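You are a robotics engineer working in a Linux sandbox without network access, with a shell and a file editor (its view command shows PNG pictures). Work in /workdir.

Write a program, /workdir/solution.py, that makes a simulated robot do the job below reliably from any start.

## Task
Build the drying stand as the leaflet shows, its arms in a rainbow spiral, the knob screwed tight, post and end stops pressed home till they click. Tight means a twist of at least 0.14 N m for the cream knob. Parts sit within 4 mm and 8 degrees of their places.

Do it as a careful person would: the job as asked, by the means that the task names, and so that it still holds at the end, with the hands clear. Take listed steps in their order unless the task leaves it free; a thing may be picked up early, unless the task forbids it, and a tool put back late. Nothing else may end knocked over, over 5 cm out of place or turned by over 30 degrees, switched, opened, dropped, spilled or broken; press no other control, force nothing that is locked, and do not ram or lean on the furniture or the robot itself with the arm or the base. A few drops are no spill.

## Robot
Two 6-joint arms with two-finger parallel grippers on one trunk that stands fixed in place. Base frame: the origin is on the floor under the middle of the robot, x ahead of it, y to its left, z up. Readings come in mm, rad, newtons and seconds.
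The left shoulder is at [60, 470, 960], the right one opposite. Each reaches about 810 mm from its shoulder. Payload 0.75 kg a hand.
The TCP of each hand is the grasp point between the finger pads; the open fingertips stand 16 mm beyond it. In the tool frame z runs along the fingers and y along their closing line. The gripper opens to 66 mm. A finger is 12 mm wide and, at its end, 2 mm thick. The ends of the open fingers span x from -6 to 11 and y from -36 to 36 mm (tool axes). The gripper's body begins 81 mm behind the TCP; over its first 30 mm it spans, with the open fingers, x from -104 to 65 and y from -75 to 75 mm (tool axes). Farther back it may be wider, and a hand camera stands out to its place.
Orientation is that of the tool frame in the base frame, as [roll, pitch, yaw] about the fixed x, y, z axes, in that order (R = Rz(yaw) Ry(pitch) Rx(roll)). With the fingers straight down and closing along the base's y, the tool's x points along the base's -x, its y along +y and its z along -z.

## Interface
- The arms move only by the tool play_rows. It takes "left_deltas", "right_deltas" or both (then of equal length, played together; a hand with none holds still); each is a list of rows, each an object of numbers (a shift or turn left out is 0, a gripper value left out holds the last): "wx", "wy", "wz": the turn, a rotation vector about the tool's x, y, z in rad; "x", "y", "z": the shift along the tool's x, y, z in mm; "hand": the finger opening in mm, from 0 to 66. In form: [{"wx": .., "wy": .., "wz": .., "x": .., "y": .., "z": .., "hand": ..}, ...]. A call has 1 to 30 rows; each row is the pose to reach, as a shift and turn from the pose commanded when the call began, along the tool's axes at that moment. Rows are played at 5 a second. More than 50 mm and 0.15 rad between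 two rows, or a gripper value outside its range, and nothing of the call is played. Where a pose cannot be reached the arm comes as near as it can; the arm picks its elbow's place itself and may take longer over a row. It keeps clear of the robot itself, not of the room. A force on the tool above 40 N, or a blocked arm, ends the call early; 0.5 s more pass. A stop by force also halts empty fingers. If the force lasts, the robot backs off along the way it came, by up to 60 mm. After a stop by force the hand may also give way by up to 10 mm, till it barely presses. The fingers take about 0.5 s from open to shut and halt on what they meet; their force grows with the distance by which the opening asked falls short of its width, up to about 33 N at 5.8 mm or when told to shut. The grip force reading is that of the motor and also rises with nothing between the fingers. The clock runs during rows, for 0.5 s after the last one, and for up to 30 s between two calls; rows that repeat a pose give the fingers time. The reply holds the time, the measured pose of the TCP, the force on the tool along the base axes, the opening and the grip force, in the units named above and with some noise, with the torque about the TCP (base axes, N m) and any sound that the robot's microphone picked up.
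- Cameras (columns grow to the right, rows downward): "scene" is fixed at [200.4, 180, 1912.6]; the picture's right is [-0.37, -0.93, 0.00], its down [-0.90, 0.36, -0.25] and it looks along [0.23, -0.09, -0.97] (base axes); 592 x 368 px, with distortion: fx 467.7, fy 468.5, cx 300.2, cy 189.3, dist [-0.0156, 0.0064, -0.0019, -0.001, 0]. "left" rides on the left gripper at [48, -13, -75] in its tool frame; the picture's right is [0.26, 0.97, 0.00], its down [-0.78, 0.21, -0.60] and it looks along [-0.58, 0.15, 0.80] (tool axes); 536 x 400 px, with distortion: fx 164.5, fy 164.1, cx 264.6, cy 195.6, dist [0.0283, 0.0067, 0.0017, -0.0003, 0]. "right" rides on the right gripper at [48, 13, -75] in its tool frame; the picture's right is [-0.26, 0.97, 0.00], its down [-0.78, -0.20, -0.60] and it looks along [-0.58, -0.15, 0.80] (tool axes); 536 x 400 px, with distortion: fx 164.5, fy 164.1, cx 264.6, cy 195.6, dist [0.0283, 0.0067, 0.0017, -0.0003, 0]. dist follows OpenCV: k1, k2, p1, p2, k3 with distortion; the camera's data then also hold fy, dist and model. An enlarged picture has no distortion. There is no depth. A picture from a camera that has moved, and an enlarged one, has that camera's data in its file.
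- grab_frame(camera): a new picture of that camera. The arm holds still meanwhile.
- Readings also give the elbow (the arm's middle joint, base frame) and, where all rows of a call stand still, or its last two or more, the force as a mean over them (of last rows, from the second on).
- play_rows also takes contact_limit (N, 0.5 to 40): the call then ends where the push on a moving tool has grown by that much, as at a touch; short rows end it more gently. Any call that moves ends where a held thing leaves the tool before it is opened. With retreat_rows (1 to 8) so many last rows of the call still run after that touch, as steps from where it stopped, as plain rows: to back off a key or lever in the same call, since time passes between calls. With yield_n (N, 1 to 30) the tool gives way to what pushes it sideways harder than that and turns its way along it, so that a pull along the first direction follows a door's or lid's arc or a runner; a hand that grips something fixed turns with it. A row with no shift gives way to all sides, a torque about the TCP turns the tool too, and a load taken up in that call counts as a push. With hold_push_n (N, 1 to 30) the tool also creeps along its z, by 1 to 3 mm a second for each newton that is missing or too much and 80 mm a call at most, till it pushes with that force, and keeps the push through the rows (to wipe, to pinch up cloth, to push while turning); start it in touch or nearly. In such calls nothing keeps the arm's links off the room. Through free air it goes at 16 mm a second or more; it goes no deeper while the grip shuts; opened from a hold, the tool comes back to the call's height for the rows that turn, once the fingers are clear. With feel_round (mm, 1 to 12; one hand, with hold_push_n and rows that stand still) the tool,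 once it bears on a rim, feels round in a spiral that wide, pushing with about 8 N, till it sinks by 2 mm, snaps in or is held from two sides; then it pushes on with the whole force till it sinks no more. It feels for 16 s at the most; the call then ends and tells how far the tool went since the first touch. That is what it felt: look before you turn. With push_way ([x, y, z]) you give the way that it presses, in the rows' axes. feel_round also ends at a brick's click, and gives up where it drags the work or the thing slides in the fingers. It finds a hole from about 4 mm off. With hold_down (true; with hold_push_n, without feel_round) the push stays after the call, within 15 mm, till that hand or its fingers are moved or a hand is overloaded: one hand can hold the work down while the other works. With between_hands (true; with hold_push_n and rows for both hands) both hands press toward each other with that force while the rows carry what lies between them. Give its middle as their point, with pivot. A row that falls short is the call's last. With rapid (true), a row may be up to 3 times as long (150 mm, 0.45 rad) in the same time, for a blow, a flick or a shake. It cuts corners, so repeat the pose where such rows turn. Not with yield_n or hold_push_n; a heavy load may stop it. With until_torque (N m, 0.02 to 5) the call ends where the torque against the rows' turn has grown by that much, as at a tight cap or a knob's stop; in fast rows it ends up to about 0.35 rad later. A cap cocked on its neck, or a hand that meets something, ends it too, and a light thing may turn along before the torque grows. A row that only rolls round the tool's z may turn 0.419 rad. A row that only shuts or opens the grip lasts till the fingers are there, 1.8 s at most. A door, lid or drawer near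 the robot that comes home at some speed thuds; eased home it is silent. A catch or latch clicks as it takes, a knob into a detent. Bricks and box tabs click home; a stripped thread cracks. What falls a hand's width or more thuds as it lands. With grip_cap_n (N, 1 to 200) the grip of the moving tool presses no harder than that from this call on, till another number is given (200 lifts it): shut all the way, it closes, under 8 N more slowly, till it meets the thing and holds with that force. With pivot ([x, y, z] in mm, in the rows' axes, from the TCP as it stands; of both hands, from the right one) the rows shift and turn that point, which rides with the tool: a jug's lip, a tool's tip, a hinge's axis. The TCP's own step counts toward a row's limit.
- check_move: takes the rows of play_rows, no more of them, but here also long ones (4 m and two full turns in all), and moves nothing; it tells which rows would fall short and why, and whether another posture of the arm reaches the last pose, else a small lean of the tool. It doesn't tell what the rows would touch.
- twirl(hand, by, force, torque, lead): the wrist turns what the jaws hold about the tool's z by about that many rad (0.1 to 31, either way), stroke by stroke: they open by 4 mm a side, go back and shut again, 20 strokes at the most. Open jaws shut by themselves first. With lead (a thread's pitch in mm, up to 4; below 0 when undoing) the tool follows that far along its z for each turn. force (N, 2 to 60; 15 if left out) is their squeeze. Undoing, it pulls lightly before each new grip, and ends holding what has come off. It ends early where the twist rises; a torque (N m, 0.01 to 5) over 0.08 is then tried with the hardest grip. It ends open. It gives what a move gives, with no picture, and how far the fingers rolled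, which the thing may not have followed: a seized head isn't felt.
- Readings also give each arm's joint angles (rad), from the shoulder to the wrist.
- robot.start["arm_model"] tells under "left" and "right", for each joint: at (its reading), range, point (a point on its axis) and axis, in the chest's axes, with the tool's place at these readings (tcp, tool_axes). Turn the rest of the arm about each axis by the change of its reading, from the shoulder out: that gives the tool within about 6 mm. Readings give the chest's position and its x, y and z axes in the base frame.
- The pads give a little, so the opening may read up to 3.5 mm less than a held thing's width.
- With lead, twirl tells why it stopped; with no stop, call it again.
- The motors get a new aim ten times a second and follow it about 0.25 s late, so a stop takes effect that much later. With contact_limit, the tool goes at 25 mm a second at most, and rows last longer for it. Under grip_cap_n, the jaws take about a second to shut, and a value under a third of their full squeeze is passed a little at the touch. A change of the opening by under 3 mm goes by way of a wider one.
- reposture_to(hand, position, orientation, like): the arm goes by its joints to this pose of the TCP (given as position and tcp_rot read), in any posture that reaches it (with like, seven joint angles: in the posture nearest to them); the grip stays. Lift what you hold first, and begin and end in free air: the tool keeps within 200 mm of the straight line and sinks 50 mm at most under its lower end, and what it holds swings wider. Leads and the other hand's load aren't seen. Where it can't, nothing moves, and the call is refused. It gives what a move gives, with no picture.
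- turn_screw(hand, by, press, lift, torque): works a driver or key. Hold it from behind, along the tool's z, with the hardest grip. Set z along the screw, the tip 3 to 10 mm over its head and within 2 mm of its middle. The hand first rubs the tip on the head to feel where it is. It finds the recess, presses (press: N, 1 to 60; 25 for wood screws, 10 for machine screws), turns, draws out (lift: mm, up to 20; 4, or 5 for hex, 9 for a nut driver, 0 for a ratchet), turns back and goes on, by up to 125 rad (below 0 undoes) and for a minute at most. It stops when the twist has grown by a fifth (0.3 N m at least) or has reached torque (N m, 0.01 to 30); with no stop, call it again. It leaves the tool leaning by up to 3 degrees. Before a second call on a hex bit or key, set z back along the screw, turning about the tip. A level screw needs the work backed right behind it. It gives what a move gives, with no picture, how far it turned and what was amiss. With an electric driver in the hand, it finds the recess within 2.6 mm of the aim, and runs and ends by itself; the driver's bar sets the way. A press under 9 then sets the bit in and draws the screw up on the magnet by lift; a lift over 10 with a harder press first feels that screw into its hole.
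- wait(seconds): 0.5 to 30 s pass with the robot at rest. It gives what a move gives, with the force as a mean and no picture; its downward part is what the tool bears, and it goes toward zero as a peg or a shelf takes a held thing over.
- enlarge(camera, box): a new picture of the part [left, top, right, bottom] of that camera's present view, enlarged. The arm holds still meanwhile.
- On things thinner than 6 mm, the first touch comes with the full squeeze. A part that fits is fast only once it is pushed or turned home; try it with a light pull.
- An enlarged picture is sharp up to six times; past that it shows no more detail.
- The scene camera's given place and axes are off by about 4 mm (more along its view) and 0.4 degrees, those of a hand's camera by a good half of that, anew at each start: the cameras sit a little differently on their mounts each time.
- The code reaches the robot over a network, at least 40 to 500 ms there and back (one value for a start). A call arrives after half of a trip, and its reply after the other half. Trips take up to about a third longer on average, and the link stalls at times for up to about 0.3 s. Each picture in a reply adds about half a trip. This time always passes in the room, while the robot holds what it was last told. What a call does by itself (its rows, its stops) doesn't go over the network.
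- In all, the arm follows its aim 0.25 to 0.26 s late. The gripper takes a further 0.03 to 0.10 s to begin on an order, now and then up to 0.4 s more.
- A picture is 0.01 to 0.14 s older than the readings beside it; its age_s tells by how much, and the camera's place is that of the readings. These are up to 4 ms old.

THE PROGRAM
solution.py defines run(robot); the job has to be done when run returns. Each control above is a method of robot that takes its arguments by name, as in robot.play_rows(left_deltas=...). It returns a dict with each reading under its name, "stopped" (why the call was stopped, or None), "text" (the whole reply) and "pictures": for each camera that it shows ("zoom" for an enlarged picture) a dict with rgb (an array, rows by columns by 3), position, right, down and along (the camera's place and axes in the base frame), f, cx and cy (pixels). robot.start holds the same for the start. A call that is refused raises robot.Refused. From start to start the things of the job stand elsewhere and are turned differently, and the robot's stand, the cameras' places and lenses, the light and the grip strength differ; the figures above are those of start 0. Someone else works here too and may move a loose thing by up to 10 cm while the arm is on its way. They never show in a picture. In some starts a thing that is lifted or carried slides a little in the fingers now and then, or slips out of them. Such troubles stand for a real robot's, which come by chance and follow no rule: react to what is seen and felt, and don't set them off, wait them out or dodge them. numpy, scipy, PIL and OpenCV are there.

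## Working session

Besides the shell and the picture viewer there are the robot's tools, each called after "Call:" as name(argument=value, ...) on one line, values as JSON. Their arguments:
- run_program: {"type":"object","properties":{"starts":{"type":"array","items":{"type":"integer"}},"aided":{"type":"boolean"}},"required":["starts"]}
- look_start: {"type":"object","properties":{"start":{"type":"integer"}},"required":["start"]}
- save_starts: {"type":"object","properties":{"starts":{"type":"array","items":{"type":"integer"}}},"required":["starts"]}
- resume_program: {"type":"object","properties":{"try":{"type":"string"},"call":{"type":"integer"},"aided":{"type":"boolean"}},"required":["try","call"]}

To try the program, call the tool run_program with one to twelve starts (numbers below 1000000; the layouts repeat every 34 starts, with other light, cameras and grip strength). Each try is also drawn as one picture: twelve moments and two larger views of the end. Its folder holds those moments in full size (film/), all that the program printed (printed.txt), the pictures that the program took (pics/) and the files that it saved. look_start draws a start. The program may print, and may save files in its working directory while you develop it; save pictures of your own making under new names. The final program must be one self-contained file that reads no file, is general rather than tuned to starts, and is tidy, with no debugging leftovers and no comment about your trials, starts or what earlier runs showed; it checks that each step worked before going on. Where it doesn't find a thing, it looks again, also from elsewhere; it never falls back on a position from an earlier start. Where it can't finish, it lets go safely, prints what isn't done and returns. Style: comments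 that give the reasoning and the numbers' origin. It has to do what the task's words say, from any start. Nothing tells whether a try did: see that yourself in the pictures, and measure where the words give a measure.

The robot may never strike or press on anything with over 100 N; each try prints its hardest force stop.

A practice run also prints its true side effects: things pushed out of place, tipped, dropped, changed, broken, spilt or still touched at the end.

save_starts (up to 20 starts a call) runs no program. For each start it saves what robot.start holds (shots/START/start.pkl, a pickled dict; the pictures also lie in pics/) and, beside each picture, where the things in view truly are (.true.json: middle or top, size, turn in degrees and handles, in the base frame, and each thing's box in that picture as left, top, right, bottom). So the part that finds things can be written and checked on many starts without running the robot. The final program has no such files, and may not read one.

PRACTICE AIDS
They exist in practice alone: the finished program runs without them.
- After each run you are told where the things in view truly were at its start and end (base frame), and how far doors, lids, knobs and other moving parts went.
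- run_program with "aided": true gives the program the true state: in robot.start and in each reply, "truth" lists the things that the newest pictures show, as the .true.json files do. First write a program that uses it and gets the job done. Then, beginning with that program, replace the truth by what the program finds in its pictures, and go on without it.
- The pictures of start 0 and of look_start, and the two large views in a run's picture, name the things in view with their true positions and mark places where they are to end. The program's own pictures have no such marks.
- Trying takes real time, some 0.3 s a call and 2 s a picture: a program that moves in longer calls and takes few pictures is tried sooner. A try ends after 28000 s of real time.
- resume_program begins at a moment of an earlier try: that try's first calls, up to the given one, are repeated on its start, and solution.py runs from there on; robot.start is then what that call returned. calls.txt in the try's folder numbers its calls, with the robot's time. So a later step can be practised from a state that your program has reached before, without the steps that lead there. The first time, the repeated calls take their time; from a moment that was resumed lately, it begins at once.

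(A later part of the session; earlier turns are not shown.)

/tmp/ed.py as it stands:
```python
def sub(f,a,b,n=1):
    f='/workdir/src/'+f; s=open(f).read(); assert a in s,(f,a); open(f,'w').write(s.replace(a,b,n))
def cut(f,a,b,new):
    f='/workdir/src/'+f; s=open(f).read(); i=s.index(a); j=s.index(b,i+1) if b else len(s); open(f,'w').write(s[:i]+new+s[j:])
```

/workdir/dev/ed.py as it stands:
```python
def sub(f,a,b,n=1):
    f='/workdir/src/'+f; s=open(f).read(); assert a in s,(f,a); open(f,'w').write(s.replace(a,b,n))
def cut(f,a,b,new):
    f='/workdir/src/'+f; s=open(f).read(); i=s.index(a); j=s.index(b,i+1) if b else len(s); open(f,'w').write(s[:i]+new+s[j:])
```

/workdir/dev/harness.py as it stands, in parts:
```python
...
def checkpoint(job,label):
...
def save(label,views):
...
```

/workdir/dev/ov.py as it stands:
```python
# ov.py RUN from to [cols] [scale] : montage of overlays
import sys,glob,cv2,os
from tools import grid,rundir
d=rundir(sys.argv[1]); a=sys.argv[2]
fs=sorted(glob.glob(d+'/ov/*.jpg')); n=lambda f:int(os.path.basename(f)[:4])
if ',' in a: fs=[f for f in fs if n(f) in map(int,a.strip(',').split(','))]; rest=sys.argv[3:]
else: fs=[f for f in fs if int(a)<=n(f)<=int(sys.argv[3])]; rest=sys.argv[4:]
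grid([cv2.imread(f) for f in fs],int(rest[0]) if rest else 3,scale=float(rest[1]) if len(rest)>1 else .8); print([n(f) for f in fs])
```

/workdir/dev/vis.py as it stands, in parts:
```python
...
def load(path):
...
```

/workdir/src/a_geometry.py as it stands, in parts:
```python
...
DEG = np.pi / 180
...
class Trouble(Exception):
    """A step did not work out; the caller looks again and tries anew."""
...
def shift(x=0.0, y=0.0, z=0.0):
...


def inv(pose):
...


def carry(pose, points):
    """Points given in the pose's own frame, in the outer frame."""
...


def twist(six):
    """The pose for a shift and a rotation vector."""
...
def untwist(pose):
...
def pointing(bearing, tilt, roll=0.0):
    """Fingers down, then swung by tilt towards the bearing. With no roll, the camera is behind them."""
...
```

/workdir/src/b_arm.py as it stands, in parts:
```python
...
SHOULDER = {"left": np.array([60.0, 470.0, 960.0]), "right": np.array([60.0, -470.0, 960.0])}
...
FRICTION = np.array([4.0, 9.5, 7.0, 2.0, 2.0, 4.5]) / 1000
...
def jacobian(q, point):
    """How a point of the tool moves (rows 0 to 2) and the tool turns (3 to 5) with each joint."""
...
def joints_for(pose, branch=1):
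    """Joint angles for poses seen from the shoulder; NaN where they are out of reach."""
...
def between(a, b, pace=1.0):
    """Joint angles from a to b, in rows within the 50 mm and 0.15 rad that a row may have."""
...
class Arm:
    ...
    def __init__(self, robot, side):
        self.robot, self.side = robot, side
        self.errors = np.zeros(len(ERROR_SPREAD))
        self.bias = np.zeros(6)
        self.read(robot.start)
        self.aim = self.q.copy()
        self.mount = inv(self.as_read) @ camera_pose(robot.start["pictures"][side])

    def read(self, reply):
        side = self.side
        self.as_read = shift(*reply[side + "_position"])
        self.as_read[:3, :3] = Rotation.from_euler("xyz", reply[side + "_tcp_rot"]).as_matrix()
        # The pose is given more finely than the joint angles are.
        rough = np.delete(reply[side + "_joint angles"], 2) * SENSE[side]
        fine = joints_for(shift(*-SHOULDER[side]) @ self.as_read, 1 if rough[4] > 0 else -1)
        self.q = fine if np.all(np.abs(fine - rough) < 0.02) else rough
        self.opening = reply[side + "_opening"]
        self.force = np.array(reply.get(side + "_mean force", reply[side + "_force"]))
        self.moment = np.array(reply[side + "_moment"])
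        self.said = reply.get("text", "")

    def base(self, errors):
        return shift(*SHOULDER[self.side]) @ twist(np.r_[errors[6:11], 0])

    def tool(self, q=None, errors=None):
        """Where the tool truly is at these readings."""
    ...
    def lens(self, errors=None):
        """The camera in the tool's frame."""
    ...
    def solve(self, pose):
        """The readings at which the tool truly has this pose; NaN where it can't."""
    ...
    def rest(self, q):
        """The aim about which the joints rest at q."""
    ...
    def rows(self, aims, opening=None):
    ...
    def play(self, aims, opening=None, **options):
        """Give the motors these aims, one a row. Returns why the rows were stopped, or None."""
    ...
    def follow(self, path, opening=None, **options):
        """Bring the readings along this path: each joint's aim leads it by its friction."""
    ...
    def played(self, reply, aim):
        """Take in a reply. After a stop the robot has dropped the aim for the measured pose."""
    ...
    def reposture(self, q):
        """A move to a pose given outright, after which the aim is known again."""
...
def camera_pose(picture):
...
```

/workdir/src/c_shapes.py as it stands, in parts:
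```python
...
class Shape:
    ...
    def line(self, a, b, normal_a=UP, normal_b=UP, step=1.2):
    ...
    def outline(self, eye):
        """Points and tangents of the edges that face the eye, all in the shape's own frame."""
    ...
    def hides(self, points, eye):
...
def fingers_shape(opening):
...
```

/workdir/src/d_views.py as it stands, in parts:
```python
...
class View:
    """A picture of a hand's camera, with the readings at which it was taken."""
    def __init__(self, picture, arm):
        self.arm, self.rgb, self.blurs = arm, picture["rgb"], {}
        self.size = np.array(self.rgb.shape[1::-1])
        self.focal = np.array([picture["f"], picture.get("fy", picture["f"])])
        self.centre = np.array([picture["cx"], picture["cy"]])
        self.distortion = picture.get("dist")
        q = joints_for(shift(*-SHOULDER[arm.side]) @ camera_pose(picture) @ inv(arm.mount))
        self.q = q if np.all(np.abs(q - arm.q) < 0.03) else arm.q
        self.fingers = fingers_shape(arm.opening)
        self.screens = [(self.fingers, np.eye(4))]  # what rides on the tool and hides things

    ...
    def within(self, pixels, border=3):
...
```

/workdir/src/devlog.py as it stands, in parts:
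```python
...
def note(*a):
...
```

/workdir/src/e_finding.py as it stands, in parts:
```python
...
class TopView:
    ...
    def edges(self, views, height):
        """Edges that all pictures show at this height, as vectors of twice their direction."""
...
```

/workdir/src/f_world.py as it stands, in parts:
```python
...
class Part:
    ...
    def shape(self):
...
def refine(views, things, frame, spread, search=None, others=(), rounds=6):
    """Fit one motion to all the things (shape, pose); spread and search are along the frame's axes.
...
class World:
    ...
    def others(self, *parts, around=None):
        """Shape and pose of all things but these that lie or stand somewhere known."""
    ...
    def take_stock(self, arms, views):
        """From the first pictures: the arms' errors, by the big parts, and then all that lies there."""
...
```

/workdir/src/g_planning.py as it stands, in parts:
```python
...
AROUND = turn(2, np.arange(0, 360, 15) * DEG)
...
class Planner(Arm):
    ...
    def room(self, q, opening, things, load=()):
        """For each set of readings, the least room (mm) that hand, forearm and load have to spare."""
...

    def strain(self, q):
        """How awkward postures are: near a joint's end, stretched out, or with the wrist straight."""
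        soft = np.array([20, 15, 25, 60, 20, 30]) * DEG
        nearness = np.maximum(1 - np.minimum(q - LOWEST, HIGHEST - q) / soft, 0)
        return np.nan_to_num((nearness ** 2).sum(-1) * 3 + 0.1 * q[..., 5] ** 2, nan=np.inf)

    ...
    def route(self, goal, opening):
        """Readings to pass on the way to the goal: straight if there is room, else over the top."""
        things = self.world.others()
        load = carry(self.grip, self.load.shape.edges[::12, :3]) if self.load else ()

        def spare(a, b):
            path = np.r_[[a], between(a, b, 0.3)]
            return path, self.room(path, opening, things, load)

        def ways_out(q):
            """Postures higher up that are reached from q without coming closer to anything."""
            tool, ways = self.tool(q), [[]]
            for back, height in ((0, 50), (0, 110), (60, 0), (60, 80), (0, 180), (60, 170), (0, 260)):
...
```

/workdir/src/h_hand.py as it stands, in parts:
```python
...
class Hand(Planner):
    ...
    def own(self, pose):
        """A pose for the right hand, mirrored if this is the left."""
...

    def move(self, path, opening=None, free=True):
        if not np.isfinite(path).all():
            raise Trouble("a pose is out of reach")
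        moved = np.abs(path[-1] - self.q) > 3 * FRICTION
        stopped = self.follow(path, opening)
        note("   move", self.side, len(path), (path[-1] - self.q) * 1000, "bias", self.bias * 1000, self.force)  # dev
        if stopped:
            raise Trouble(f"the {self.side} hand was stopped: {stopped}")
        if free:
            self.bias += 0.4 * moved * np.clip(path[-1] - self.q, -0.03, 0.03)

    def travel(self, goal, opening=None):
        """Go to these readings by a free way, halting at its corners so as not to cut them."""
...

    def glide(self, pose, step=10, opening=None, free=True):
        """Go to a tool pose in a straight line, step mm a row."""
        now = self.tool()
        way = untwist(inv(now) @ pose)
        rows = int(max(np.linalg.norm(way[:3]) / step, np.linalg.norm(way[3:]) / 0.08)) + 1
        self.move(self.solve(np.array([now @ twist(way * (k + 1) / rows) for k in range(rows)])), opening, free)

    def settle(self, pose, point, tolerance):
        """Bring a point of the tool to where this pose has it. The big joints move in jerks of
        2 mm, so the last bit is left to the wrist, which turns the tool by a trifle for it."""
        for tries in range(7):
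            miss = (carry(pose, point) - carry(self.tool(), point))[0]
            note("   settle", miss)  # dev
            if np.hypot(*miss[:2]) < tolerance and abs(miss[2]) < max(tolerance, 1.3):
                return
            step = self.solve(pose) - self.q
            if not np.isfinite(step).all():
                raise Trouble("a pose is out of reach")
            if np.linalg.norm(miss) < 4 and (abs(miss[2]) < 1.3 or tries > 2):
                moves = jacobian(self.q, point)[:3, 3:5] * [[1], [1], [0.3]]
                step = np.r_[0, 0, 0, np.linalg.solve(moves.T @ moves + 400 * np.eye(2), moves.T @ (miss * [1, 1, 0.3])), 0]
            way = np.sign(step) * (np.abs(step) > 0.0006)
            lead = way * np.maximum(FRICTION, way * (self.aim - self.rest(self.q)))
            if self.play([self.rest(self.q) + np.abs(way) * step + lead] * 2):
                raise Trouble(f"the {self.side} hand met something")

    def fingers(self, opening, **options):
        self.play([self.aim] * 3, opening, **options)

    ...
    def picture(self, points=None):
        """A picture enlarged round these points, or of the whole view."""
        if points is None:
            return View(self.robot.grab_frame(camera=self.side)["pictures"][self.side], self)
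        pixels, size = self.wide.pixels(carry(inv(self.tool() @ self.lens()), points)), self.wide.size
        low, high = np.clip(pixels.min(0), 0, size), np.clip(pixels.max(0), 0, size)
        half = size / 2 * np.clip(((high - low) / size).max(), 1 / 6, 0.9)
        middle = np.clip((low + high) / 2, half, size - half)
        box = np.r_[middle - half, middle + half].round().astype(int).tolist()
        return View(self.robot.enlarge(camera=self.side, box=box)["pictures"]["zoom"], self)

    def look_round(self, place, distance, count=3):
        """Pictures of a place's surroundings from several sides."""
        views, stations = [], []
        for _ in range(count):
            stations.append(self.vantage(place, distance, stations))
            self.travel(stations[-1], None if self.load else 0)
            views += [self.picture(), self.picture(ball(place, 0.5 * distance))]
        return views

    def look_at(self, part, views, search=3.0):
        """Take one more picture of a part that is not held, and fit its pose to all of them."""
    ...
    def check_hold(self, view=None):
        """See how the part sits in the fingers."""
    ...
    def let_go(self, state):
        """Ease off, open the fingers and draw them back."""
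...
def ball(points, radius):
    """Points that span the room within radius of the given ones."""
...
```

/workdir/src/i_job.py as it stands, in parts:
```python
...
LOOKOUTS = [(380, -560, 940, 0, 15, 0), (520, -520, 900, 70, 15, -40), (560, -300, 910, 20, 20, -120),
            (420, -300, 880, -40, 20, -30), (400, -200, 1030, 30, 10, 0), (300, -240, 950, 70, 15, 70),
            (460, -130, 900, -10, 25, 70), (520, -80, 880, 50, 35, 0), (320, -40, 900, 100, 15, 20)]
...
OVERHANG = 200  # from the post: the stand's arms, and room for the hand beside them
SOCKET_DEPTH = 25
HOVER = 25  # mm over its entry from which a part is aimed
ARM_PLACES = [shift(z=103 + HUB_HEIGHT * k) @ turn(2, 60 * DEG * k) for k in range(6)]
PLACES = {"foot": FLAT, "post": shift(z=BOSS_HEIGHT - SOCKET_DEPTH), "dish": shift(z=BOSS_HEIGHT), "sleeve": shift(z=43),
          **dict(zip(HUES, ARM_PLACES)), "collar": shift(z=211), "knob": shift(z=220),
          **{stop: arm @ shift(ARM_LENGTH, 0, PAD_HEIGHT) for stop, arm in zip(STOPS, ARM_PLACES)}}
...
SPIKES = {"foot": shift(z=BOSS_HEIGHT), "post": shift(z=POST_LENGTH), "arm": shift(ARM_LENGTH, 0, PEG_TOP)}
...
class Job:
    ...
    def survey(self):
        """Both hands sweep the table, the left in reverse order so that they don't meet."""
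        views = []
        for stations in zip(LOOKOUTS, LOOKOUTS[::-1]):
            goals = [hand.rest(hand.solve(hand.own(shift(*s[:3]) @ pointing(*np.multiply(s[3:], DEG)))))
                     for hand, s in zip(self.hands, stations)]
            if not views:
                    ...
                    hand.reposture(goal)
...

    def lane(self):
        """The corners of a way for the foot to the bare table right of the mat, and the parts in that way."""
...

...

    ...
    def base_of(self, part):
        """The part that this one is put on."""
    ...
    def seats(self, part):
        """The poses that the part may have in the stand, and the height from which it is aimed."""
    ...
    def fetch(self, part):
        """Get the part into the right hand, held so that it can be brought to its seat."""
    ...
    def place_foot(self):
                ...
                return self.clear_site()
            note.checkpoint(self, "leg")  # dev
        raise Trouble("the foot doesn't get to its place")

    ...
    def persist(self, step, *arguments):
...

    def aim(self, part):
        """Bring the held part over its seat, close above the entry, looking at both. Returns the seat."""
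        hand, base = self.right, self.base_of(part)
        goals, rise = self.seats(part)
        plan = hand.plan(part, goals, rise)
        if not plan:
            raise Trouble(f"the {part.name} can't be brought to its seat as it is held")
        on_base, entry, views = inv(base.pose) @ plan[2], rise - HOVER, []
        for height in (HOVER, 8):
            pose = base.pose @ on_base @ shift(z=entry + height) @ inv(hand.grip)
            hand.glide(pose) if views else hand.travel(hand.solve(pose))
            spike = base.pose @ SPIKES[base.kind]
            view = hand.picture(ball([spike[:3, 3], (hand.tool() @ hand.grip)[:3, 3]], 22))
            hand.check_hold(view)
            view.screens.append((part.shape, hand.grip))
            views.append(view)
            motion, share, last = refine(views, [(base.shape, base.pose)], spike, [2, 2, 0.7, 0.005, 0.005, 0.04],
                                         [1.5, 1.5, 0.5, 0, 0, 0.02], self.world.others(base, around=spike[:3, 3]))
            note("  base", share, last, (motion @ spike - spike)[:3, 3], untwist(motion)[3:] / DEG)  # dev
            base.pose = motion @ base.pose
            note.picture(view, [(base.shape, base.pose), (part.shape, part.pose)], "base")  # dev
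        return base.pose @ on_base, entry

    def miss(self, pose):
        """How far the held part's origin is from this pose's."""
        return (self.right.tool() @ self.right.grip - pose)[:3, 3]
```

```bash
cd /workdir/dev; cat > /tmp/e.py <<'E'
from ed import *
cut('h_hand.py','    def settle(','    def fingers','''    def nudge(self, way, point):
        """Shift a point of the tool by a few mm with the three big joints. They move in jerks of
        1 to 2 mm, so the aims go 80 % of the way; a joint that is to stay is eased. The wrist
        jerks by 3 mm and is left alone."""
        step = np.linalg.solve(jacobian(self.q, point)[:3, :3], way)
        sense, lag = np.sign(step) * (np.abs(step) > 0.0009), (self.aim - self.rest(self.q))[:3]
        lead = np.where(sense == 0, 0.7 * lag, sense * np.maximum(0.8 * FRICTION[:3], sense * lag) + 0.8 * step)
        self.checked(self.play([self.aim + np.r_[lead - lag, 0, 0, 0]] * 2))

    def settle(self, pose, point, tolerance):
        """Bring a point of the tool to where this pose has it."""
        for _ in range(7):
            miss = (carry(pose, point) - carry(self.tool(), point))[0]
            note("   settle", miss)  # dev
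            if np.hypot(*miss[:2]) < tolerance and abs(miss[2]) < max(tolerance, 1.3):
                return
            self.nudge(np.clip(miss, -6, 6), point)

    def overreach(self, point):
        """How far (mm) the aim lies beyond the tool, friction apart: it presses with some 1.5 N a mm."""
        lag = self.aim - self.rest(self.q)
        return jacobian(self.q, point)[:3] @ (lag - np.clip(lag, -FRICTION, FRICTION))

    def checked(self, stopped):
        if stopped:
            raise Trouble(f"the {self.side} hand was stopped: {stopped}")

''')
sub('h_hand.py','''        stopped = self.follow(path, opening)
''','''        stopped = self.follow(path, opening, **options)
''')
sub('h_hand.py','def move(self, path, opening=None, free=True):','def move(self, path, opening=None, free=True, **options):')
sub('h_hand.py','''        if stopped:
            raise Trouble(f"the {self.side} hand was stopped: {stopped}")
        if free:''','''        self.checked(stopped)
        if free:''')
sub('h_hand.py','def glide(self, pose, step=10, opening=None, free=True):','def glide(self, pose, step=10, **options):')
sub('h_hand.py','for k in range(rows)])), opening, free)','for k in range(rows)])), **options)')
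# pictures carry their readings; the mount is a mean
cut('h_hand.py','        if points is None:\n            return View','    def look_round','''        return View(self.snap(None if points is None else self.box_round(points)), self)

    def box_round(self, points):
        pixels, size = self.wide.pixels(carry(inv(self.tool() @ self.lens()), points)), self.wide.size
        low, high = np.clip(pixels.min(0), 0, size), np.clip(pixels.max(0), 0, size)
        half = size / 2 * np.clip(((high - low) / size).max(), 1 / 6, 0.9)
        middle = np.clip((low + high) / 2, half, size - half)
        return np.r_[middle - half, middle + half].round().astype(int).tolist()

    def snap(self, box=None):
        if box is None:
            return self.robot.grab_frame(camera=self.side)["pictures"][self.side]
        return self.robot.enlarge(camera=self.side, box=box)["pictures"]["zoom"]

''')
sub('b_arm.py','''        self.said = reply.get("text", "")
''','''        self.said = reply.get("text", "")
        self.clicks += any(sound in line for line in self.said.splitlines() if line.startswith("heard")
                           for sound in ("snap", "click"))
''')
sub('b_arm.py','''        self.bias = np.zeros(6)
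''','''        self.bias, self.clicks = np.zeros(6), 0
''')
cut('i_job.py','        views = []\n        for stations','    def lane','''        shots = []
        for stations in zip(LOOKOUTS, LOOKOUTS[::-1]):
            goals = [hand.rest(hand.solve(hand.own(shift(*s[:3]) @ pointing(*np.multiply(s[3:], DEG)))))
                     for hand, s in zip(self.hands, stations)]
            if not shots:
                for hand, goal in zip(self.hands, goals):
                    hand.reposture(goal)
            count = max(len(between(hand.aim, goal, 0.8)) for hand, goal in zip(self.hands, goals))
            reply = self.robot.play_rows(**{
                hand.side + "_deltas": hand.rows([*np.linspace(hand.aim, goal, count + 1)[1:], goal, goal], 0)
                for hand, goal in zip(self.hands, goals)})
            for hand, goal in zip(self.hands, goals):
                hand.played(reply, goal)
                # The half of the picture that the fingers leave free is also taken enlarged.
                pictures = [hand.snap(box) for box in (None, [28, 0, 284, 191], [252, 0, 508, 191])]
                shots.append((hand, pictures, inv(hand.as_read) @ camera_pose(pictures[0])))
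        for hand in self.hands:
            # The tool's angles are read in steps of 0.1 degrees; a mean gives the camera's mount more finely.
            mounts = np.array([mount for owner, _, mount in shots if owner is hand])
            note("mount", untwist(inv(hand.mount) @ mounts).mean(0) * [1, 1, 1, 1e3, 1e3, 1e3], untwist(inv(hand.mount) @ mounts).std(0) * [1, 1, 1, 1e3, 1e3, 1e3])  # dev
            hand.mount = hand.mount @ twist(untwist(inv(hand.mount) @ mounts).mean(0))
        views = [View(picture, hand) for hand, pictures, _ in shots for picture in pictures]
        note.save("survey", views)  # dev
        self.world.take_stock(self.hands, views)

''')
sub('d_views.py','''        q = joints_for(shift(*-SHOULDER[arm.side]) @ camera_pose(picture) @ inv(arm.mount))
        self.q = q if np.all(np.abs(q - arm.q) < 0.03) else arm.q
''','''        self.q = joints_for(shift(*-SHOULDER[arm.side]) @ camera_pose(picture) @ inv(arm.mount))
''')
cut('i_job.py','    def aim(self',None,'''    def aim(self, part):
        """Bring the held part over its seat, looking at both. Returns the seat and the entry's height."""
        hand, base = self.right, self.base_of(part)
        goals, rise = self.seats(part)
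        plan = hand.plan(part, goals, rise)
        if not plan:
            raise Trouble(f"the {part.name} can't be brought to its seat as it is held")
        on_base, entry, views = inv(base.pose) @ plan[2], rise - HOVER, []
        for height in LOOK_HEIGHTS[part.kind]:
            pose = base.pose @ on_base @ shift(z=entry + height) @ inv(hand.grip)
            hand.glide(pose) if views else hand.travel(hand.solve(pose))
            spike = base.pose @ SPIKES[base.kind]
            view = hand.picture(np.r_[ball(spike[:3, 3], 20), ball((hand.tool() @ hand.grip)[:3, 3], 20)])
            hand.check_hold(view)
            view.screens.append((part.shape, hand.grip))
            views.append(view)
            motion, share, last = refine(views, [(base.shape, base.pose)], spike, [2, 2, 0.7, 0.005, 0.005, 0.04],
                                         [1.5, 1.5, 0.5, 0, 0, 0.02], self.world.others(base, around=spike[:3, 3]))
            note("  base", share, last, (motion @ spike - spike)[:3, 3], untwist(motion)[3:] / DEG)  # dev
            base.pose = motion @ base.pose
            note.picture(view, [(base.shape, base.pose), (part.shape, part.pose)], "base")  # dev
        return base.pose @ on_base, entry

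    def miss(self, seat):
        """How far the held part's origin is from the seat's."""
        return (self.right.tool() @ self.right.grip - seat)[:3, 3]

    def enter(self, part, seat, entry):
        """Thread the part in: down in small steps as long as it is in line, else back into line."""
        hand, mouth = self.right, self.right.grip[:3, 3]
        slack = CAPTURE[part.kind] / 2
        hand.glide(seat @ shift(z=entry + 3.5) @ inv(hand.grip), 5)
        for _ in range(25):
            miss = self.miss(seat @ shift(z=entry))
            note("   enter", miss, hand.overreach(mouth), hand.force)  # dev
            if miss[2] < -3.5:
                return
            if hand.overreach(mouth)[2] < -4:
                break
            down = 2.5 if np.hypot(*miss[:2]) < slack or miss[2] < -1.5 else np.clip(miss[2] - 2, 0, 2)
            hand.nudge(-np.r_[np.clip(miss[:2], -3, 3), down], mouth)
        raise Trouble(f"the {part.name} doesn't go in")

    def lower(self, part, seat):
        """Slide the part down to its seat."""
        hand, mouth = self.right, self.right.grip[:3, 3]
        for _ in range(12):
            height = self.miss(seat)[2]
            note("   lower", self.miss(seat), hand.overreach(mouth), hand.force)  # dev
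            if hand.overreach(mouth)[2] < -2.5:
                break
            hand.glide(seat @ shift(z=max(height - 30, -3.5)) @ inv(hand.grip), 5, free=False)
            if height < 2:
                break

    def press(self, part, seat):
        hand, mouth = self.right, self.right.grip[:3, 3]
        for _ in range(8):
            note("   press", self.miss(seat), hand.overreach(mouth), hand.force, hand.clicks)  # dev
            if hand.clicks:
                return
            hand.nudge([0, 0, -3], mouth)

    def mount(self, part):
        hand = self.right
        self.fetch(part)
        note.checkpoint(self, part.name + " held")  # dev
        seat, entry = self.aim(part)
        hand.clicks = 0
        self.enter(part, seat, entry)
        self.lower(part, seat)
        if part.kind in ("post", "stop"):
            self.press(part, seat)
        hand.play([hand.rest(hand.q)])
        hand.let_go("fitted")
        part.pose = seat
        hand.look_at(part, [])
        note("  seated", untwist(inv(seat) @ part.pose) / [1, 1, 1, DEG, DEG, DEG])  # dev
''')
sub('i_job.py','SOCKET_DEPTH = 25\n','''SOCKET_DEPTH = 24.5
# How far off a part may be and still be led in by the chamfers (mm).
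CAPTURE = {"post": 1.5, "dish": 4, "sleeve": 4, "arm": 4, "collar": 1.5, "knob": 1.5, "stop": 1.3}
LOOK_HEIGHTS = {"post": (25, 10), "dish": (25,), "sleeve": (25,), "arm": (25,), "collar": (40, 20), "knob": (60, 45), "stop": (40, 20)}
''')
E
python3 /tmp/e.py
cat > script.py <<'E'
from harness import *
def script(job):
    P=job.parts; R=job.right
    if job.world.mat is None:
        job.survey(); note.checkpoint(job,'surveyed')
    if P['foot'].state!='fitted':
        job.persist(job.place_foot); note.checkpoint(job,'foot')
    for name in list(PLACES)[1:10]:
        if P[name].state!='fitted':
            note('MOUNT',name)
            job.mount(P[name])
E
sed -i 's/            note.checkpoint(self, "leg")  # dev//' ../src/i_job.py
```

```text
(no output)
```

Call:
run_program(starts=[0])

```text
start 0: the program ran to its end; ended at 430 s after 287 calls; force stops 0; side effects: none; picture: runs/025_start0/film.png
truly, at the start (base frame, mm): cream stand foot middle [545.0, 40.0, 756.0], turned -90.0 degrees; white drip dish middle [549.0, 419.0, 745.0], turned 91.0 degrees; white sleeve middle [566.0, 222.0, 766.0], turned -96.0 degrees; red stand arm middle [445.0, -230.0, 747.0], turned -90.0 degrees; orange stand arm middle [371.0, 400.0, 747.0], turned 90.0 degrees; yellow stand arm middle [510.0, -230.0, 747.0], turned -90.0 degrees; green stand arm middle [458.0, 178.0, 747.0], turned -179.0 degrees; blue stand arm middle [374.0, -164.0, 747.0], turned -86.0 degrees; purple stand arm middle [445.0, 310.0, 747.0], turned 90.0 degrees; steel collar middle [581.0, -85.0, 740.0], turned -52.0 degrees; steel post middle [380.0, 33.0, 755.0], turned 176.0 degrees; white end stop middle [585.0, -160.0, 746.0], turned -90.0 degrees; white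 end stop middle [585.0, -210.0, 746.0], turned -90.0 degrees; white end stop middle [585.0, -260.0, 746.0], turned -90.0 degrees; white end stop middle [645.0, -160.0, 746.0], turned -90.0 degrees; white end stop middle [645.0, -210.0, 746.0], turned -90.0 degrees
truly, at the end (base frame, mm): cream stand foot middle [469.0, -508.0, 750.0], turned -80.0 degrees; white drip dish middle [469.0, -508.0, 779.0], turned 9.0 degrees; white sleeve middle [470.0, -507.0, 803.0], turned 79.0 degrees; red stand arm middle [413.0, -654.0, 741.0], turned 1.0 degrees; orange stand arm middle [371.0, 400.0, 747.0], turned 90.0 degrees; yellow stand arm middle [584.0, -608.0, 741.0], turned 60.0 degrees; green stand arm middle [458.0, 178.0, 747.0], turned -179.0 degrees; blue stand arm middle [374.0, -164.0, 747.0], turned -86.0 degrees; purple stand arm middle [445.0, 310.0, 747.0], turned 90.0 degrees; steel collar middle [581.0, -85.0, 740.0], turned -52.0 degrees; steel post middle [469.0, -508.0, 853.0], turned 100.0 degrees; white end stop middle [585.0, -160.0, 746.0], turned -90.0 degrees; white end stop middle [585.0, -210.0, 746.0], turned -90.0 degrees; white end stop middle [585.0, -260.0, 746.0], turned -90.0 degrees; white end stop middle [645.0, -160.0, 746.0], turned -90.0 degrees; white end stop middle [645.0, -210.0, 746.0], turned -90.0 degrees
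EXC Trouble('the sleeve is not where it was')
```

```bash
cd /workdir/dev; ./lg 025 0 999 'move\|settle\|look_at\|socket' | head -150
```

```text
  65 mount [0.6 0.1 -0.2 -2.1 0.0 1.6] [0.6 0.4 0.3 1.1 0.8 1.1]
  65 mount [-0.1 -0.7 -1.0 -1.2 0.1 0.1] [0.5 0.5 0.6 1.3 1.7 0.9]
  66 CHECKPOINT surveyed clock 79.30 real 91
  66 lane [544.8 37.0 487.4 -6.4 466.8 -366.4 466.5 -511.4] ['red', 'yellow']
  75   closed 7.90
  77   hold red 0.81 [0.5 -0.1 1.2 -0.7 1.0 0.4] 7.90
  79   hold red 0.91 [-0.0 -0.2 -0.2 0.9 -0.2 0.4] 7.90
  84 lane [544.8 37.0 487.4 -6.4 466.8 -366.4 466.5 -511.4] ['yellow']
  92   closed 7.90
  94   hold yellow 0.83 [0.2 0.5 -1.0 0.1 -0.2 0.1] 7.90
  97   hold yellow 0.81 [0.8 -0.4 2.1 1.7 -0.6 0.5] 7.90
 102 lane [544.8 37.0 487.4 -6.4 466.8 -366.4 466.5 -511.4] []
 102 slide left 0.93 [544.8 37.0 736.0] [487.4 -6.4 736.0]
 110   closed 34.20
 111    drag [-58.0 -42.7 0.6] -20.55 [15.9 -2.3 -4.8] 34.20 18.80
 117 lane [487.2 -3.8 477.2 -126.4 476.8 -366.4 466.5 -511.4] []
 117 slide right 0.60 [487.2 -3.8 735.6] [477.2 -126.4 736.0]
 127   closed 34.20
 128    drag [-10.8 -122.9 0.4] 15.62 [6.1 13.8 -6.3] 31.00 9.89
 134 lane [473.0 -123.7 473.0 -123.7 476.8 -366.4 466.5 -511.4] []
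 134 slide right 0.03 [473.0 -123.7 735.9] [476.8 -366.4 736.0]
 141   closed 33.80
 142    drag [3.7 -242.7 0.5] 0.59 [6.7 11.3 -5.5] 31.00 7.06
 148 lane [479.3 -358.0 479.3 -358.0 479.3 -358.0 466.5 -511.4] []
 148 slide right 0.03 [479.3 -358.0 735.7] [466.5 -511.4 730.0]
 155   closed 33.80
 156    drag [-12.4 -153.2 -5.8] 0.29 [-3.2 8.2 0.2] 31.00 0.68
 161 lane [469.1 -510.2 469.1 -510.2 469.1 -510.2 466.5 -511.4] []
 162 CHECKPOINT foot clock 229.10 real 202
 162 MOUNT post
 162 fetch post 1.19 None
 169   closed 15.10
 171   hold post 0.88 [1.1 0.4 -0.6 -0.1 -0.2 -0.1] 15.10
 172 CHECKPOINT post held clock 243.40 real 211
 175   hold post 0.82 [0.3 0.1 -0.6 -0.0 -0.6 0.2] 15.10
 175   base 0.84 0.84 [-0.3 0.4 0.1] [0.1 -0.1 -0.0]
 177   hold post 0.88 [-0.1 0.0 0.1 -0.0 0.1 -0.0] 15.10
 177   base 0.79 0.80 [0.0 -0.2 0.0] [0.0 -0.0 0.1]
 178    enter [-1.1 0.2 3.8] [1.0 -0.3 -0.5] [-5.0 2.8 0.5]
 179    enter [1.2 -0.1 2.1] [0.4 0.0 -0.0] [-5.0 2.9 -0.4]
 180    enter [0.8 0.3 2.0] [0.1 -0.4 -0.2] [3.9 -1.5 -2.8]
 181    enter [-0.5 0.7 1.4] [0.1 -0.6 -0.1] [4.7 -2.4 -2.2]
 182    enter [0.9 -0.1 0.8] [-0.5 -0.8 0.3] [0.7 1.0 -3.0]
 183    enter [0.5 0.1 1.9] [-1.0 0.5 -0.6] [3.1 -1.6 -1.2]
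 184    enter [0.4 -0.0 0.9] [-0.2 0.1 -0.6] [-5.6 1.1 0.7]
 185    enter [0.8 0.1 -0.8] [-0.1 0.0 -0.4] [-4.2 1.9 1.0]
 186    enter [-0.4 -0.0 -1.0] [0.8 0.1 0.1] [0.1 0.0 -1.6]
 187    enter [1.9 -1.2 -2.3] [0.2 0.2 0.1] [-3.7 2.8 0.1]
 188    enter [1.8 -0.9 -2.9] [-0.3 0.4 -0.6] [0.6 -2.0 1.6]
 189    enter [0.6 -0.5 -5.2] [-0.1 0.0 -0.2] [-2.0 1.1 2.1]
 189    lower [0.5 -0.5 19.3] [-0.1 0.0 -0.2] [-2.0 1.1 2.1]
 190 REPLY play_rows None ['heard: snap']
 190    lower [1.1 -1.5 0.3] [-1.4 0.5 -4.1] [1.1 -1.9 6.0]
 190    press [1.1 -1.5 0.3] [-1.4 0.5 -4.1] [1.1 -1.9 6.0] 1
 194   seated [-1.2 -0.1 0.5 0.1 0.0 -0.6]
 194 MOUNT dish
 194 fetch dish None ('left', np.float64(0.9))
 205   closed 1.80
 207   hold dish 0.86 [-1.6 -0.6 0.7 0.2 -0.1 0.5] 1.80
 210   hold dish 0.91 [0.1 -0.0 -0.0 0.0 0.0 -0.0] 1.80
 215 fetch dish 0.63 None
 223   closed 2.90
 225   hold dish 0.88 [-3.0 -1.0 1.8 -1.4 -0.7 2.1] 2.90
 226 CHECKPOINT dish held clock 329.80 real 270
 228   hold dish 0.89 [0.2 -0.8 -1.9 0.2 0.5 -0.5] 2.90
 228   base 0.00 0.00 [-0.0 -0.0 0.0] [0.0 0.0 0.0]
 229    enter [0.7 -2.2 4.3] [-0.2 1.6 -0.6] [0.4 -1.6 1.9]
 230    enter [0.7 -0.2 3.2] [-0.3 1.0 -1.2] [0.4 0.1 0.9]
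 231    enter [-0.5 0.8 0.9] [0.3 0.5 -1.2] [1.1 -0.5 1.4]
 232    enter [-0.5 1.3 -0.1] [0.3 -0.1 -2.6] [-1.9 0.4 -0.6]
 233    enter [-0.1 1.1 -3.2] [0.2 -1.0 -1.5] [-3.6 1.6 0.4]
 234    enter [0.6 0.9 -5.2] [-0.9 -1.5 -2.0] [-1.9 2.1 0.6]
 234    lower [0.0 0.4 184.3] [-0.9 -1.5 -2.0] [-1.9 2.1 0.6]
 235    lower [-1.3 0.3 156.1] [0.8 -0.7 -1.8] [0.6 0.3 1.6]
 236    lower [-0.1 -0.4 127.3] [-0.2 0.1 -1.9] [-0.4 -0.4 1.4]
 237    lower [-0.5 -0.4 98.6] [-0.9 0.9 -3.0] [0.4 0.2 1.2]
 239 REPLY play_rows None ['heard: thud']
 241   seated [-1.0 -0.8 -0.2 0.3 -0.1 0.0]
 241 MOUNT sleeve
 241 fetch sleeve None ('left', np.float64(0.7))
 250   closed 24.50
 252   hold sleeve 0.72 [-0.0 1.0 -0.1 -0.1 -0.2 -0.0] 24.50
 254   hold sleeve 0.74 [0.1 -0.0 -0.1 -0.0 0.0 0.0] 24.50
 259 fetch sleeve 1.81 None
 269   closed 24.80
 271   hold sleeve 0.86 [0.6 -0.4 0.1 0.2 0.7 -0.4] 24.80
 272 CHECKPOINT sleeve held clock 405.40 real 321
 275   hold sleeve 0.89 [0.5 0.1 -0.4 0.1 -0.9 -0.1] 24.80
 275   base 0.61 0.61 [-1.8 2.7 0.7] [-0.2 0.1 -1.5]
 276    enter [-2.1 -2.2 3.8] [1.1 1.7 -0.3] [-0.1 -2.0 1.1]
 277    enter [0.9 0.4 2.8] [1.6 1.4 0.5] [-4.4 -2.0 -0.9]
 278    enter [0.0 -0.3 1.5] [2.3 1.3 0.3] [-1.8 -0.9 -0.3]
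 279    enter [0.9 0.6 0.6] [1.3 0.8 -0.4] [-1.3 -0.2 1.5]
 280    enter [0.9 0.9 -2.0] [0.9 0.0 0.5] [0.1 0.5 1.6]
 281    enter [1.4 1.3 -2.4] [-0.2 -0.7 -1.0] [-0.3 1.2 1.7]
 282    enter [-0.5 -0.3 -5.6] [0.6 -0.3 -0.5] [-0.5 -0.1 0.6]
 282    lower [-0.6 -0.2 180.9] [0.6 -0.3 -0.5] [-0.5 -0.1 0.6]
 283    lower [0.9 -0.1 152.6] [-1.1 0.1 -2.5] [0.7 -0.1 1.8]
 285 REPLY play_rows None ['heard: thud']
 287 Traceback (most recent call last):
  File "/workdir/dev/harness.py", line 49, in run
    import script; script.script(job)
  File "/workdir/dev/script.py", line 11, in script
    job.mount(P[name])
  File "/workdir/src/i_job.py", line 352, in mount
    raise Trouble(f"the {part.name} is not where it was")
a_geometry.Trouble: the sleeve is not where it was
 287 END real 337 clock 429.70
```

```bash
cd /workdir/dev; ls ../runs | tail -3; ls ck | grep 025 | grep pkl; python3 ov.py 025 175,177,194,225,228,241,271,275,287, 3 .8
```

```text
023_start0
024_start0
025_start0
025_start0_162.pkl
025_start0_172.pkl
025_start0_226.pkl
025_start0_272.pkl
025_start0_66.pkl
[175, 177, 194, 225, 228, 241, 271, 275, 287]
```

View /tmp/a.png

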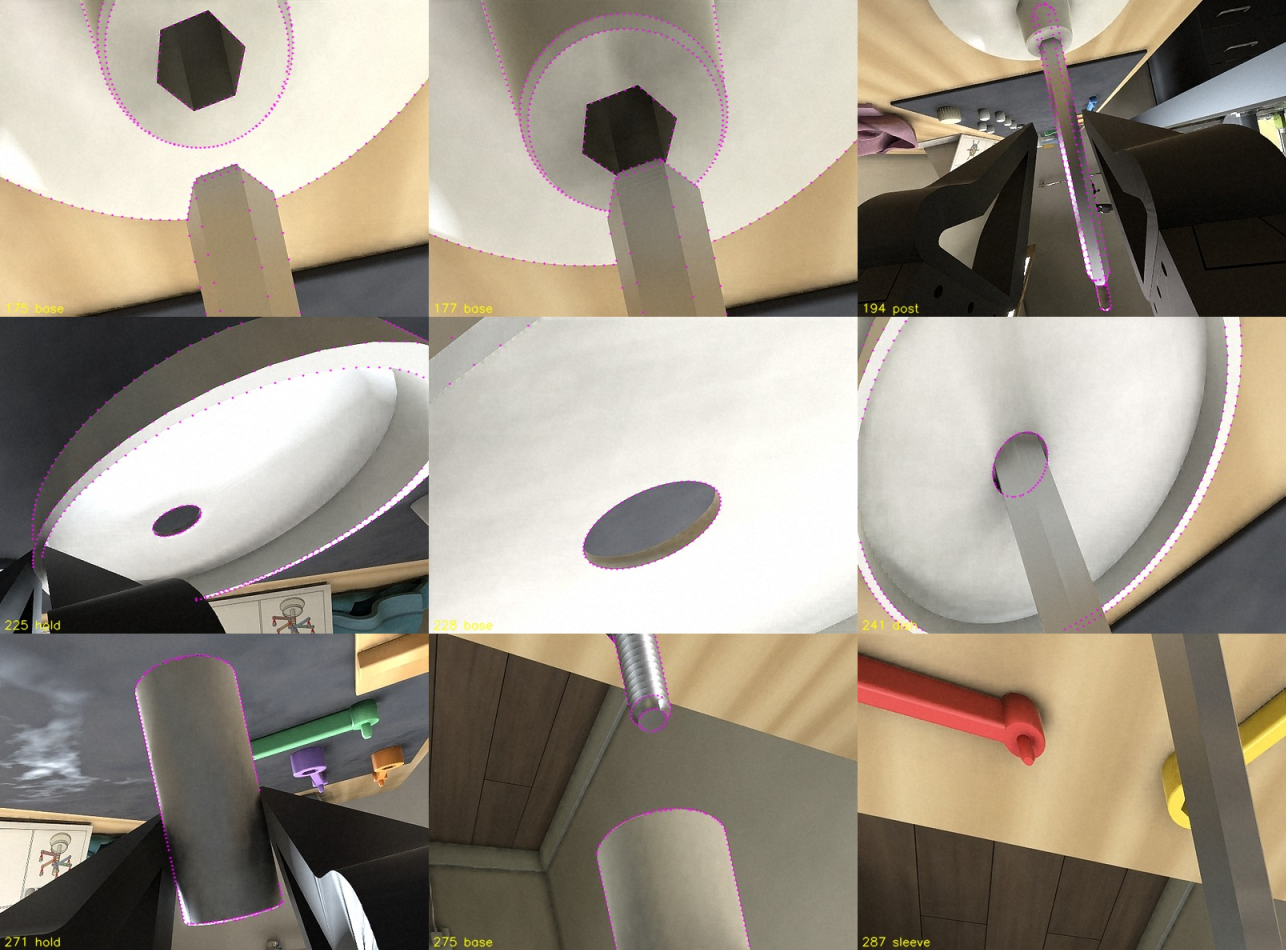

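```bash
cd /workdir/dev; cat > /tmp/e.py <<'E'
from ed import *
sub('h_hand.py','''    def look_round(''','''    def sees(self, tool, points):
        """Would the camera see these points from this tool pose, past the fingers and their load?"""
        camera = tool @ self.lens()
        near = carry(inv(camera), points)
        screens = [(fingers_shape(self.opening), tool)] + ([(self.load.shape, tool @ self.grip)] if self.load else [])
        return (self.wide.within(self.wide.pixels(near), 8).all() and near[:, 2].min() > 15
                and not any(shape.hides(carry(inv(pose), points), (inv(pose) @ camera)[:3, 3]).any() for shape, pose in screens))

    def look_round(''')
cut('i_job.py','    def aim(self','    def miss(','''    def aim(self, part):
        """Bring the held part over its seat, looking at both. Returns the seat and the entry's height."""
        hand, base = self.right, self.base_of(part)
        goals, rise = self.seats(part)
        plan = hand.plan(part, goals, rise)
        if not plan:
            raise Trouble(f"the {part.name} can't be brought to its seat as it is held")
        on_base, entry, views = inv(base.pose) @ plan[2], rise - HOVER, []
        for least in (HOVER, 10):
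            spike = base.pose @ SPIKES[base.kind]
            hand.travel(self.lookout(base.pose @ on_base @ shift(z=entry) @ inv(hand.grip), spike, least))
            view = hand.picture(np.r_[ball(spike[:3, 3], 20), ball((hand.tool() @ hand.grip)[:3, 3], 20)])
            hand.check_hold(view)
            view.screens.append((part.shape, hand.grip))
            views.append(view)
            motion, share, last = refine(views, [(base.shape, base.pose)], spike, [2, 2, 0.7, 0.005, 0.005, 0.04],
                                         [1.5, 1.5, 0.5, 0, 0, 0.02], self.world.others(base, around=spike[:3, 3]))
            note("  base", share, last, (motion @ spike - spike)[:3, 3], untwist(motion)[3:] / DEG)  # dev
            base.pose = motion @ base.pose
            note.picture(view, [(base.shape, base.pose), (part.shape, part.pose)], "base")  # dev
            if CAPTURE[part.kind] > 3:
                break
        return base.pose @ on_base, entry

    def lookout(self, tool, spike, least):
        """Readings near this tool pose, and at least so much higher, from which the spike is in sight."""
        hand = self.right
        offsets = [(aside * np.cos(a), aside * np.sin(a), up) for up in range(least, 66, 5) for aside in (0, 12, 25, 50, 80)
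                   for a in np.arange(0, 360, 45 if aside else 360) * DEG]
        for offset in sorted(offsets, key=lambda o: 1.5 * np.hypot(*o[:2]) + o[2]):
            pose = shift(*offset) @ tool
            q = hand.solve(pose)
            if (np.isfinite(q).all() and hand.sees(pose, carry(spike @ AROUND[::3], [6, 0, 0])[:, 0])
                    and hand.room(q, hand.opening, self.world.others(), hand.outline())[0] > 3):
                note("  lookout", np.array(offset))  # dev
                return q
        raise Trouble("the seat can't be seen")

''')
sub('g_planning.py','''        load = carry(self.grip, self.load.shape.edges[::12, :3]) if self.load else ()
''','''        load = self.outline()
''')
sub('g_planning.py','''    def strain(self''','''    def outline(self):
        """Points of the load, in the tool's frame."""
        return carry(self.grip, self.load.shape.edges[::12, :3]) if self.load else ()

    def strain(self''')
sub('i_job.py','''        hand.glide(seat @ shift(z=entry + 3.5) @ inv(hand.grip), 5)
''','''        if np.hypot(*self.miss(seat)[:2]) > 4:
            hand.glide(seat @ shift(z=entry + 14) @ inv(hand.grip))
        hand.glide(seat @ shift(z=entry + 3.5) @ inv(hand.grip), 5)
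''')
cut('i_job.py','    def lower(self','    def press(','''    def lower(self, part, seat):
        """Slide the part down to its seat, going along with what guides it."""
        hand, mouth = self.right, self.right.grip[:3, 3]
        for way in (12, 14, 30, 40, 40, 40, 40):
            miss = self.miss(seat)
            goal = max(miss[2] - way, -3)
            hand.glide(shift(*miss[:2] / 2, goal) @ seat @ inv(hand.grip), 5, free=False, contact_limit=18)
            note("   lower", self.miss(seat), hand.overreach(mouth), hand.force)  # dev
            if goal == -3 or self.miss(seat)[2] > goal + 8:
                break
        if self.miss(seat)[2] > 3.5:
            raise Trouble(f"the {part.name} sticks on its way down")

''')
sub('i_job.py','LOOK_HEIGHTS = {"post": (25, 10), "dish": (25,), "sleeve": (25,), "arm": (25,), "collar": (40, 20), "knob": (60, 45), "stop": (40, 20)}\n','')
E
python3 /tmp/e.py
cat > script.py <<'E'
from harness import *
def script(job):
    P=job.parts; R=job.right
    rep=job.robot.grab_frame(camera='right'); note(list(rep), rep['text'])
    if job.world.mat is None:
        job.survey(); note.checkpoint(job,'surveyed')
    if P['foot'].state!='fitted':
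        job.persist(job.place_foot); note.checkpoint(job,'foot')
    for name in list(PLACES)[1:11]:
        if P[name].state!='fitted':
            note('MOUNT',name)
            job.mount(P[name])
E
```

```text
(no output)
```

Call:
resume_program(try="025_start0", call=226)

```text
start 0: the program ran to its end; ended at 852 s after 333 calls; force stops 0; side effects: none; picture: runs/026_start0/film.png
truly, at the start (base frame, mm): cream stand foot middle [545.0, 40.0, 756.0], turned -90.0 degrees; white drip dish middle [549.0, 419.0, 745.0], turned 91.0 degrees; white sleeve middle [566.0, 222.0, 766.0], turned -96.0 degrees; red stand arm middle [445.0, -230.0, 747.0], turned -90.0 degrees; orange stand arm middle [371.0, 400.0, 747.0], turned 90.0 degrees; yellow stand arm middle [510.0, -230.0, 747.0], turned -90.0 degrees; green stand arm middle [458.0, 178.0, 747.0], turned -179.0 degrees; blue stand arm middle [374.0, -164.0, 747.0], turned -86.0 degrees; purple stand arm middle [445.0, 310.0, 747.0], turned 90.0 degrees; steel collar middle [581.0, -85.0, 740.0], turned -52.0 degrees; steel post middle [380.0, 33.0, 755.0], turned 176.0 degrees; white end stop middle [585.0, -160.0, 746.0], turned -90.0 degrees; white end stop middle [585.0, -210.0, 746.0], turned -90.0 degrees; white end stop middle [585.0, -260.0, 746.0], turned -90.0 degrees; white end stop middle [645.0, -160.0, 746.0], turned -90.0 degrees; white end stop middle [645.0, -210.0, 746.0], turned -90.0 degrees
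truly, at the end (base frame, mm): cream stand foot middle [469.0, -508.0, 750.0], turned -80.0 degrees; white drip dish middle [470.0, -508.0, 779.0], turned 15.0 degrees; white sleeve middle [470.0, -507.0, 803.0], turned 70.0 degrees; red stand arm middle [460.0, -454.0, 844.0], turned 100.0 degrees; orange stand arm middle [418.0, -489.0, 861.0], turned 160.0 degrees; yellow stand arm middle [427.0, -543.0, 879.0], turned -140.0 degrees; green stand arm middle [479.0, -562.0, 897.0], turned -80.0 degrees; blue stand arm middle [521.0, -527.0, 914.0], turned -20.0 degrees; purple stand arm middle [512.0, -473.0, 931.0], turned 40.0 degrees; steel collar middle [470.0, -508.0, 947.0], turned -105.0 degrees; steel post middle [469.0, -508.0, 853.0], turned 100.0 degrees; white end stop middle [585.0, -160.0, 746.0], turned -90.0 degrees; white end stop middle [585.0, -210.0, 746.0], turned -90.0 degrees; white end stop middle [585.0, -260.0, 746.0], turned -90.0 degrees; white end stop middle [645.0, -160.0, 746.0], turned -90.0 degrees; white end stop middle [645.0, -210.0, 746.0], turned -90.0 degrees
```

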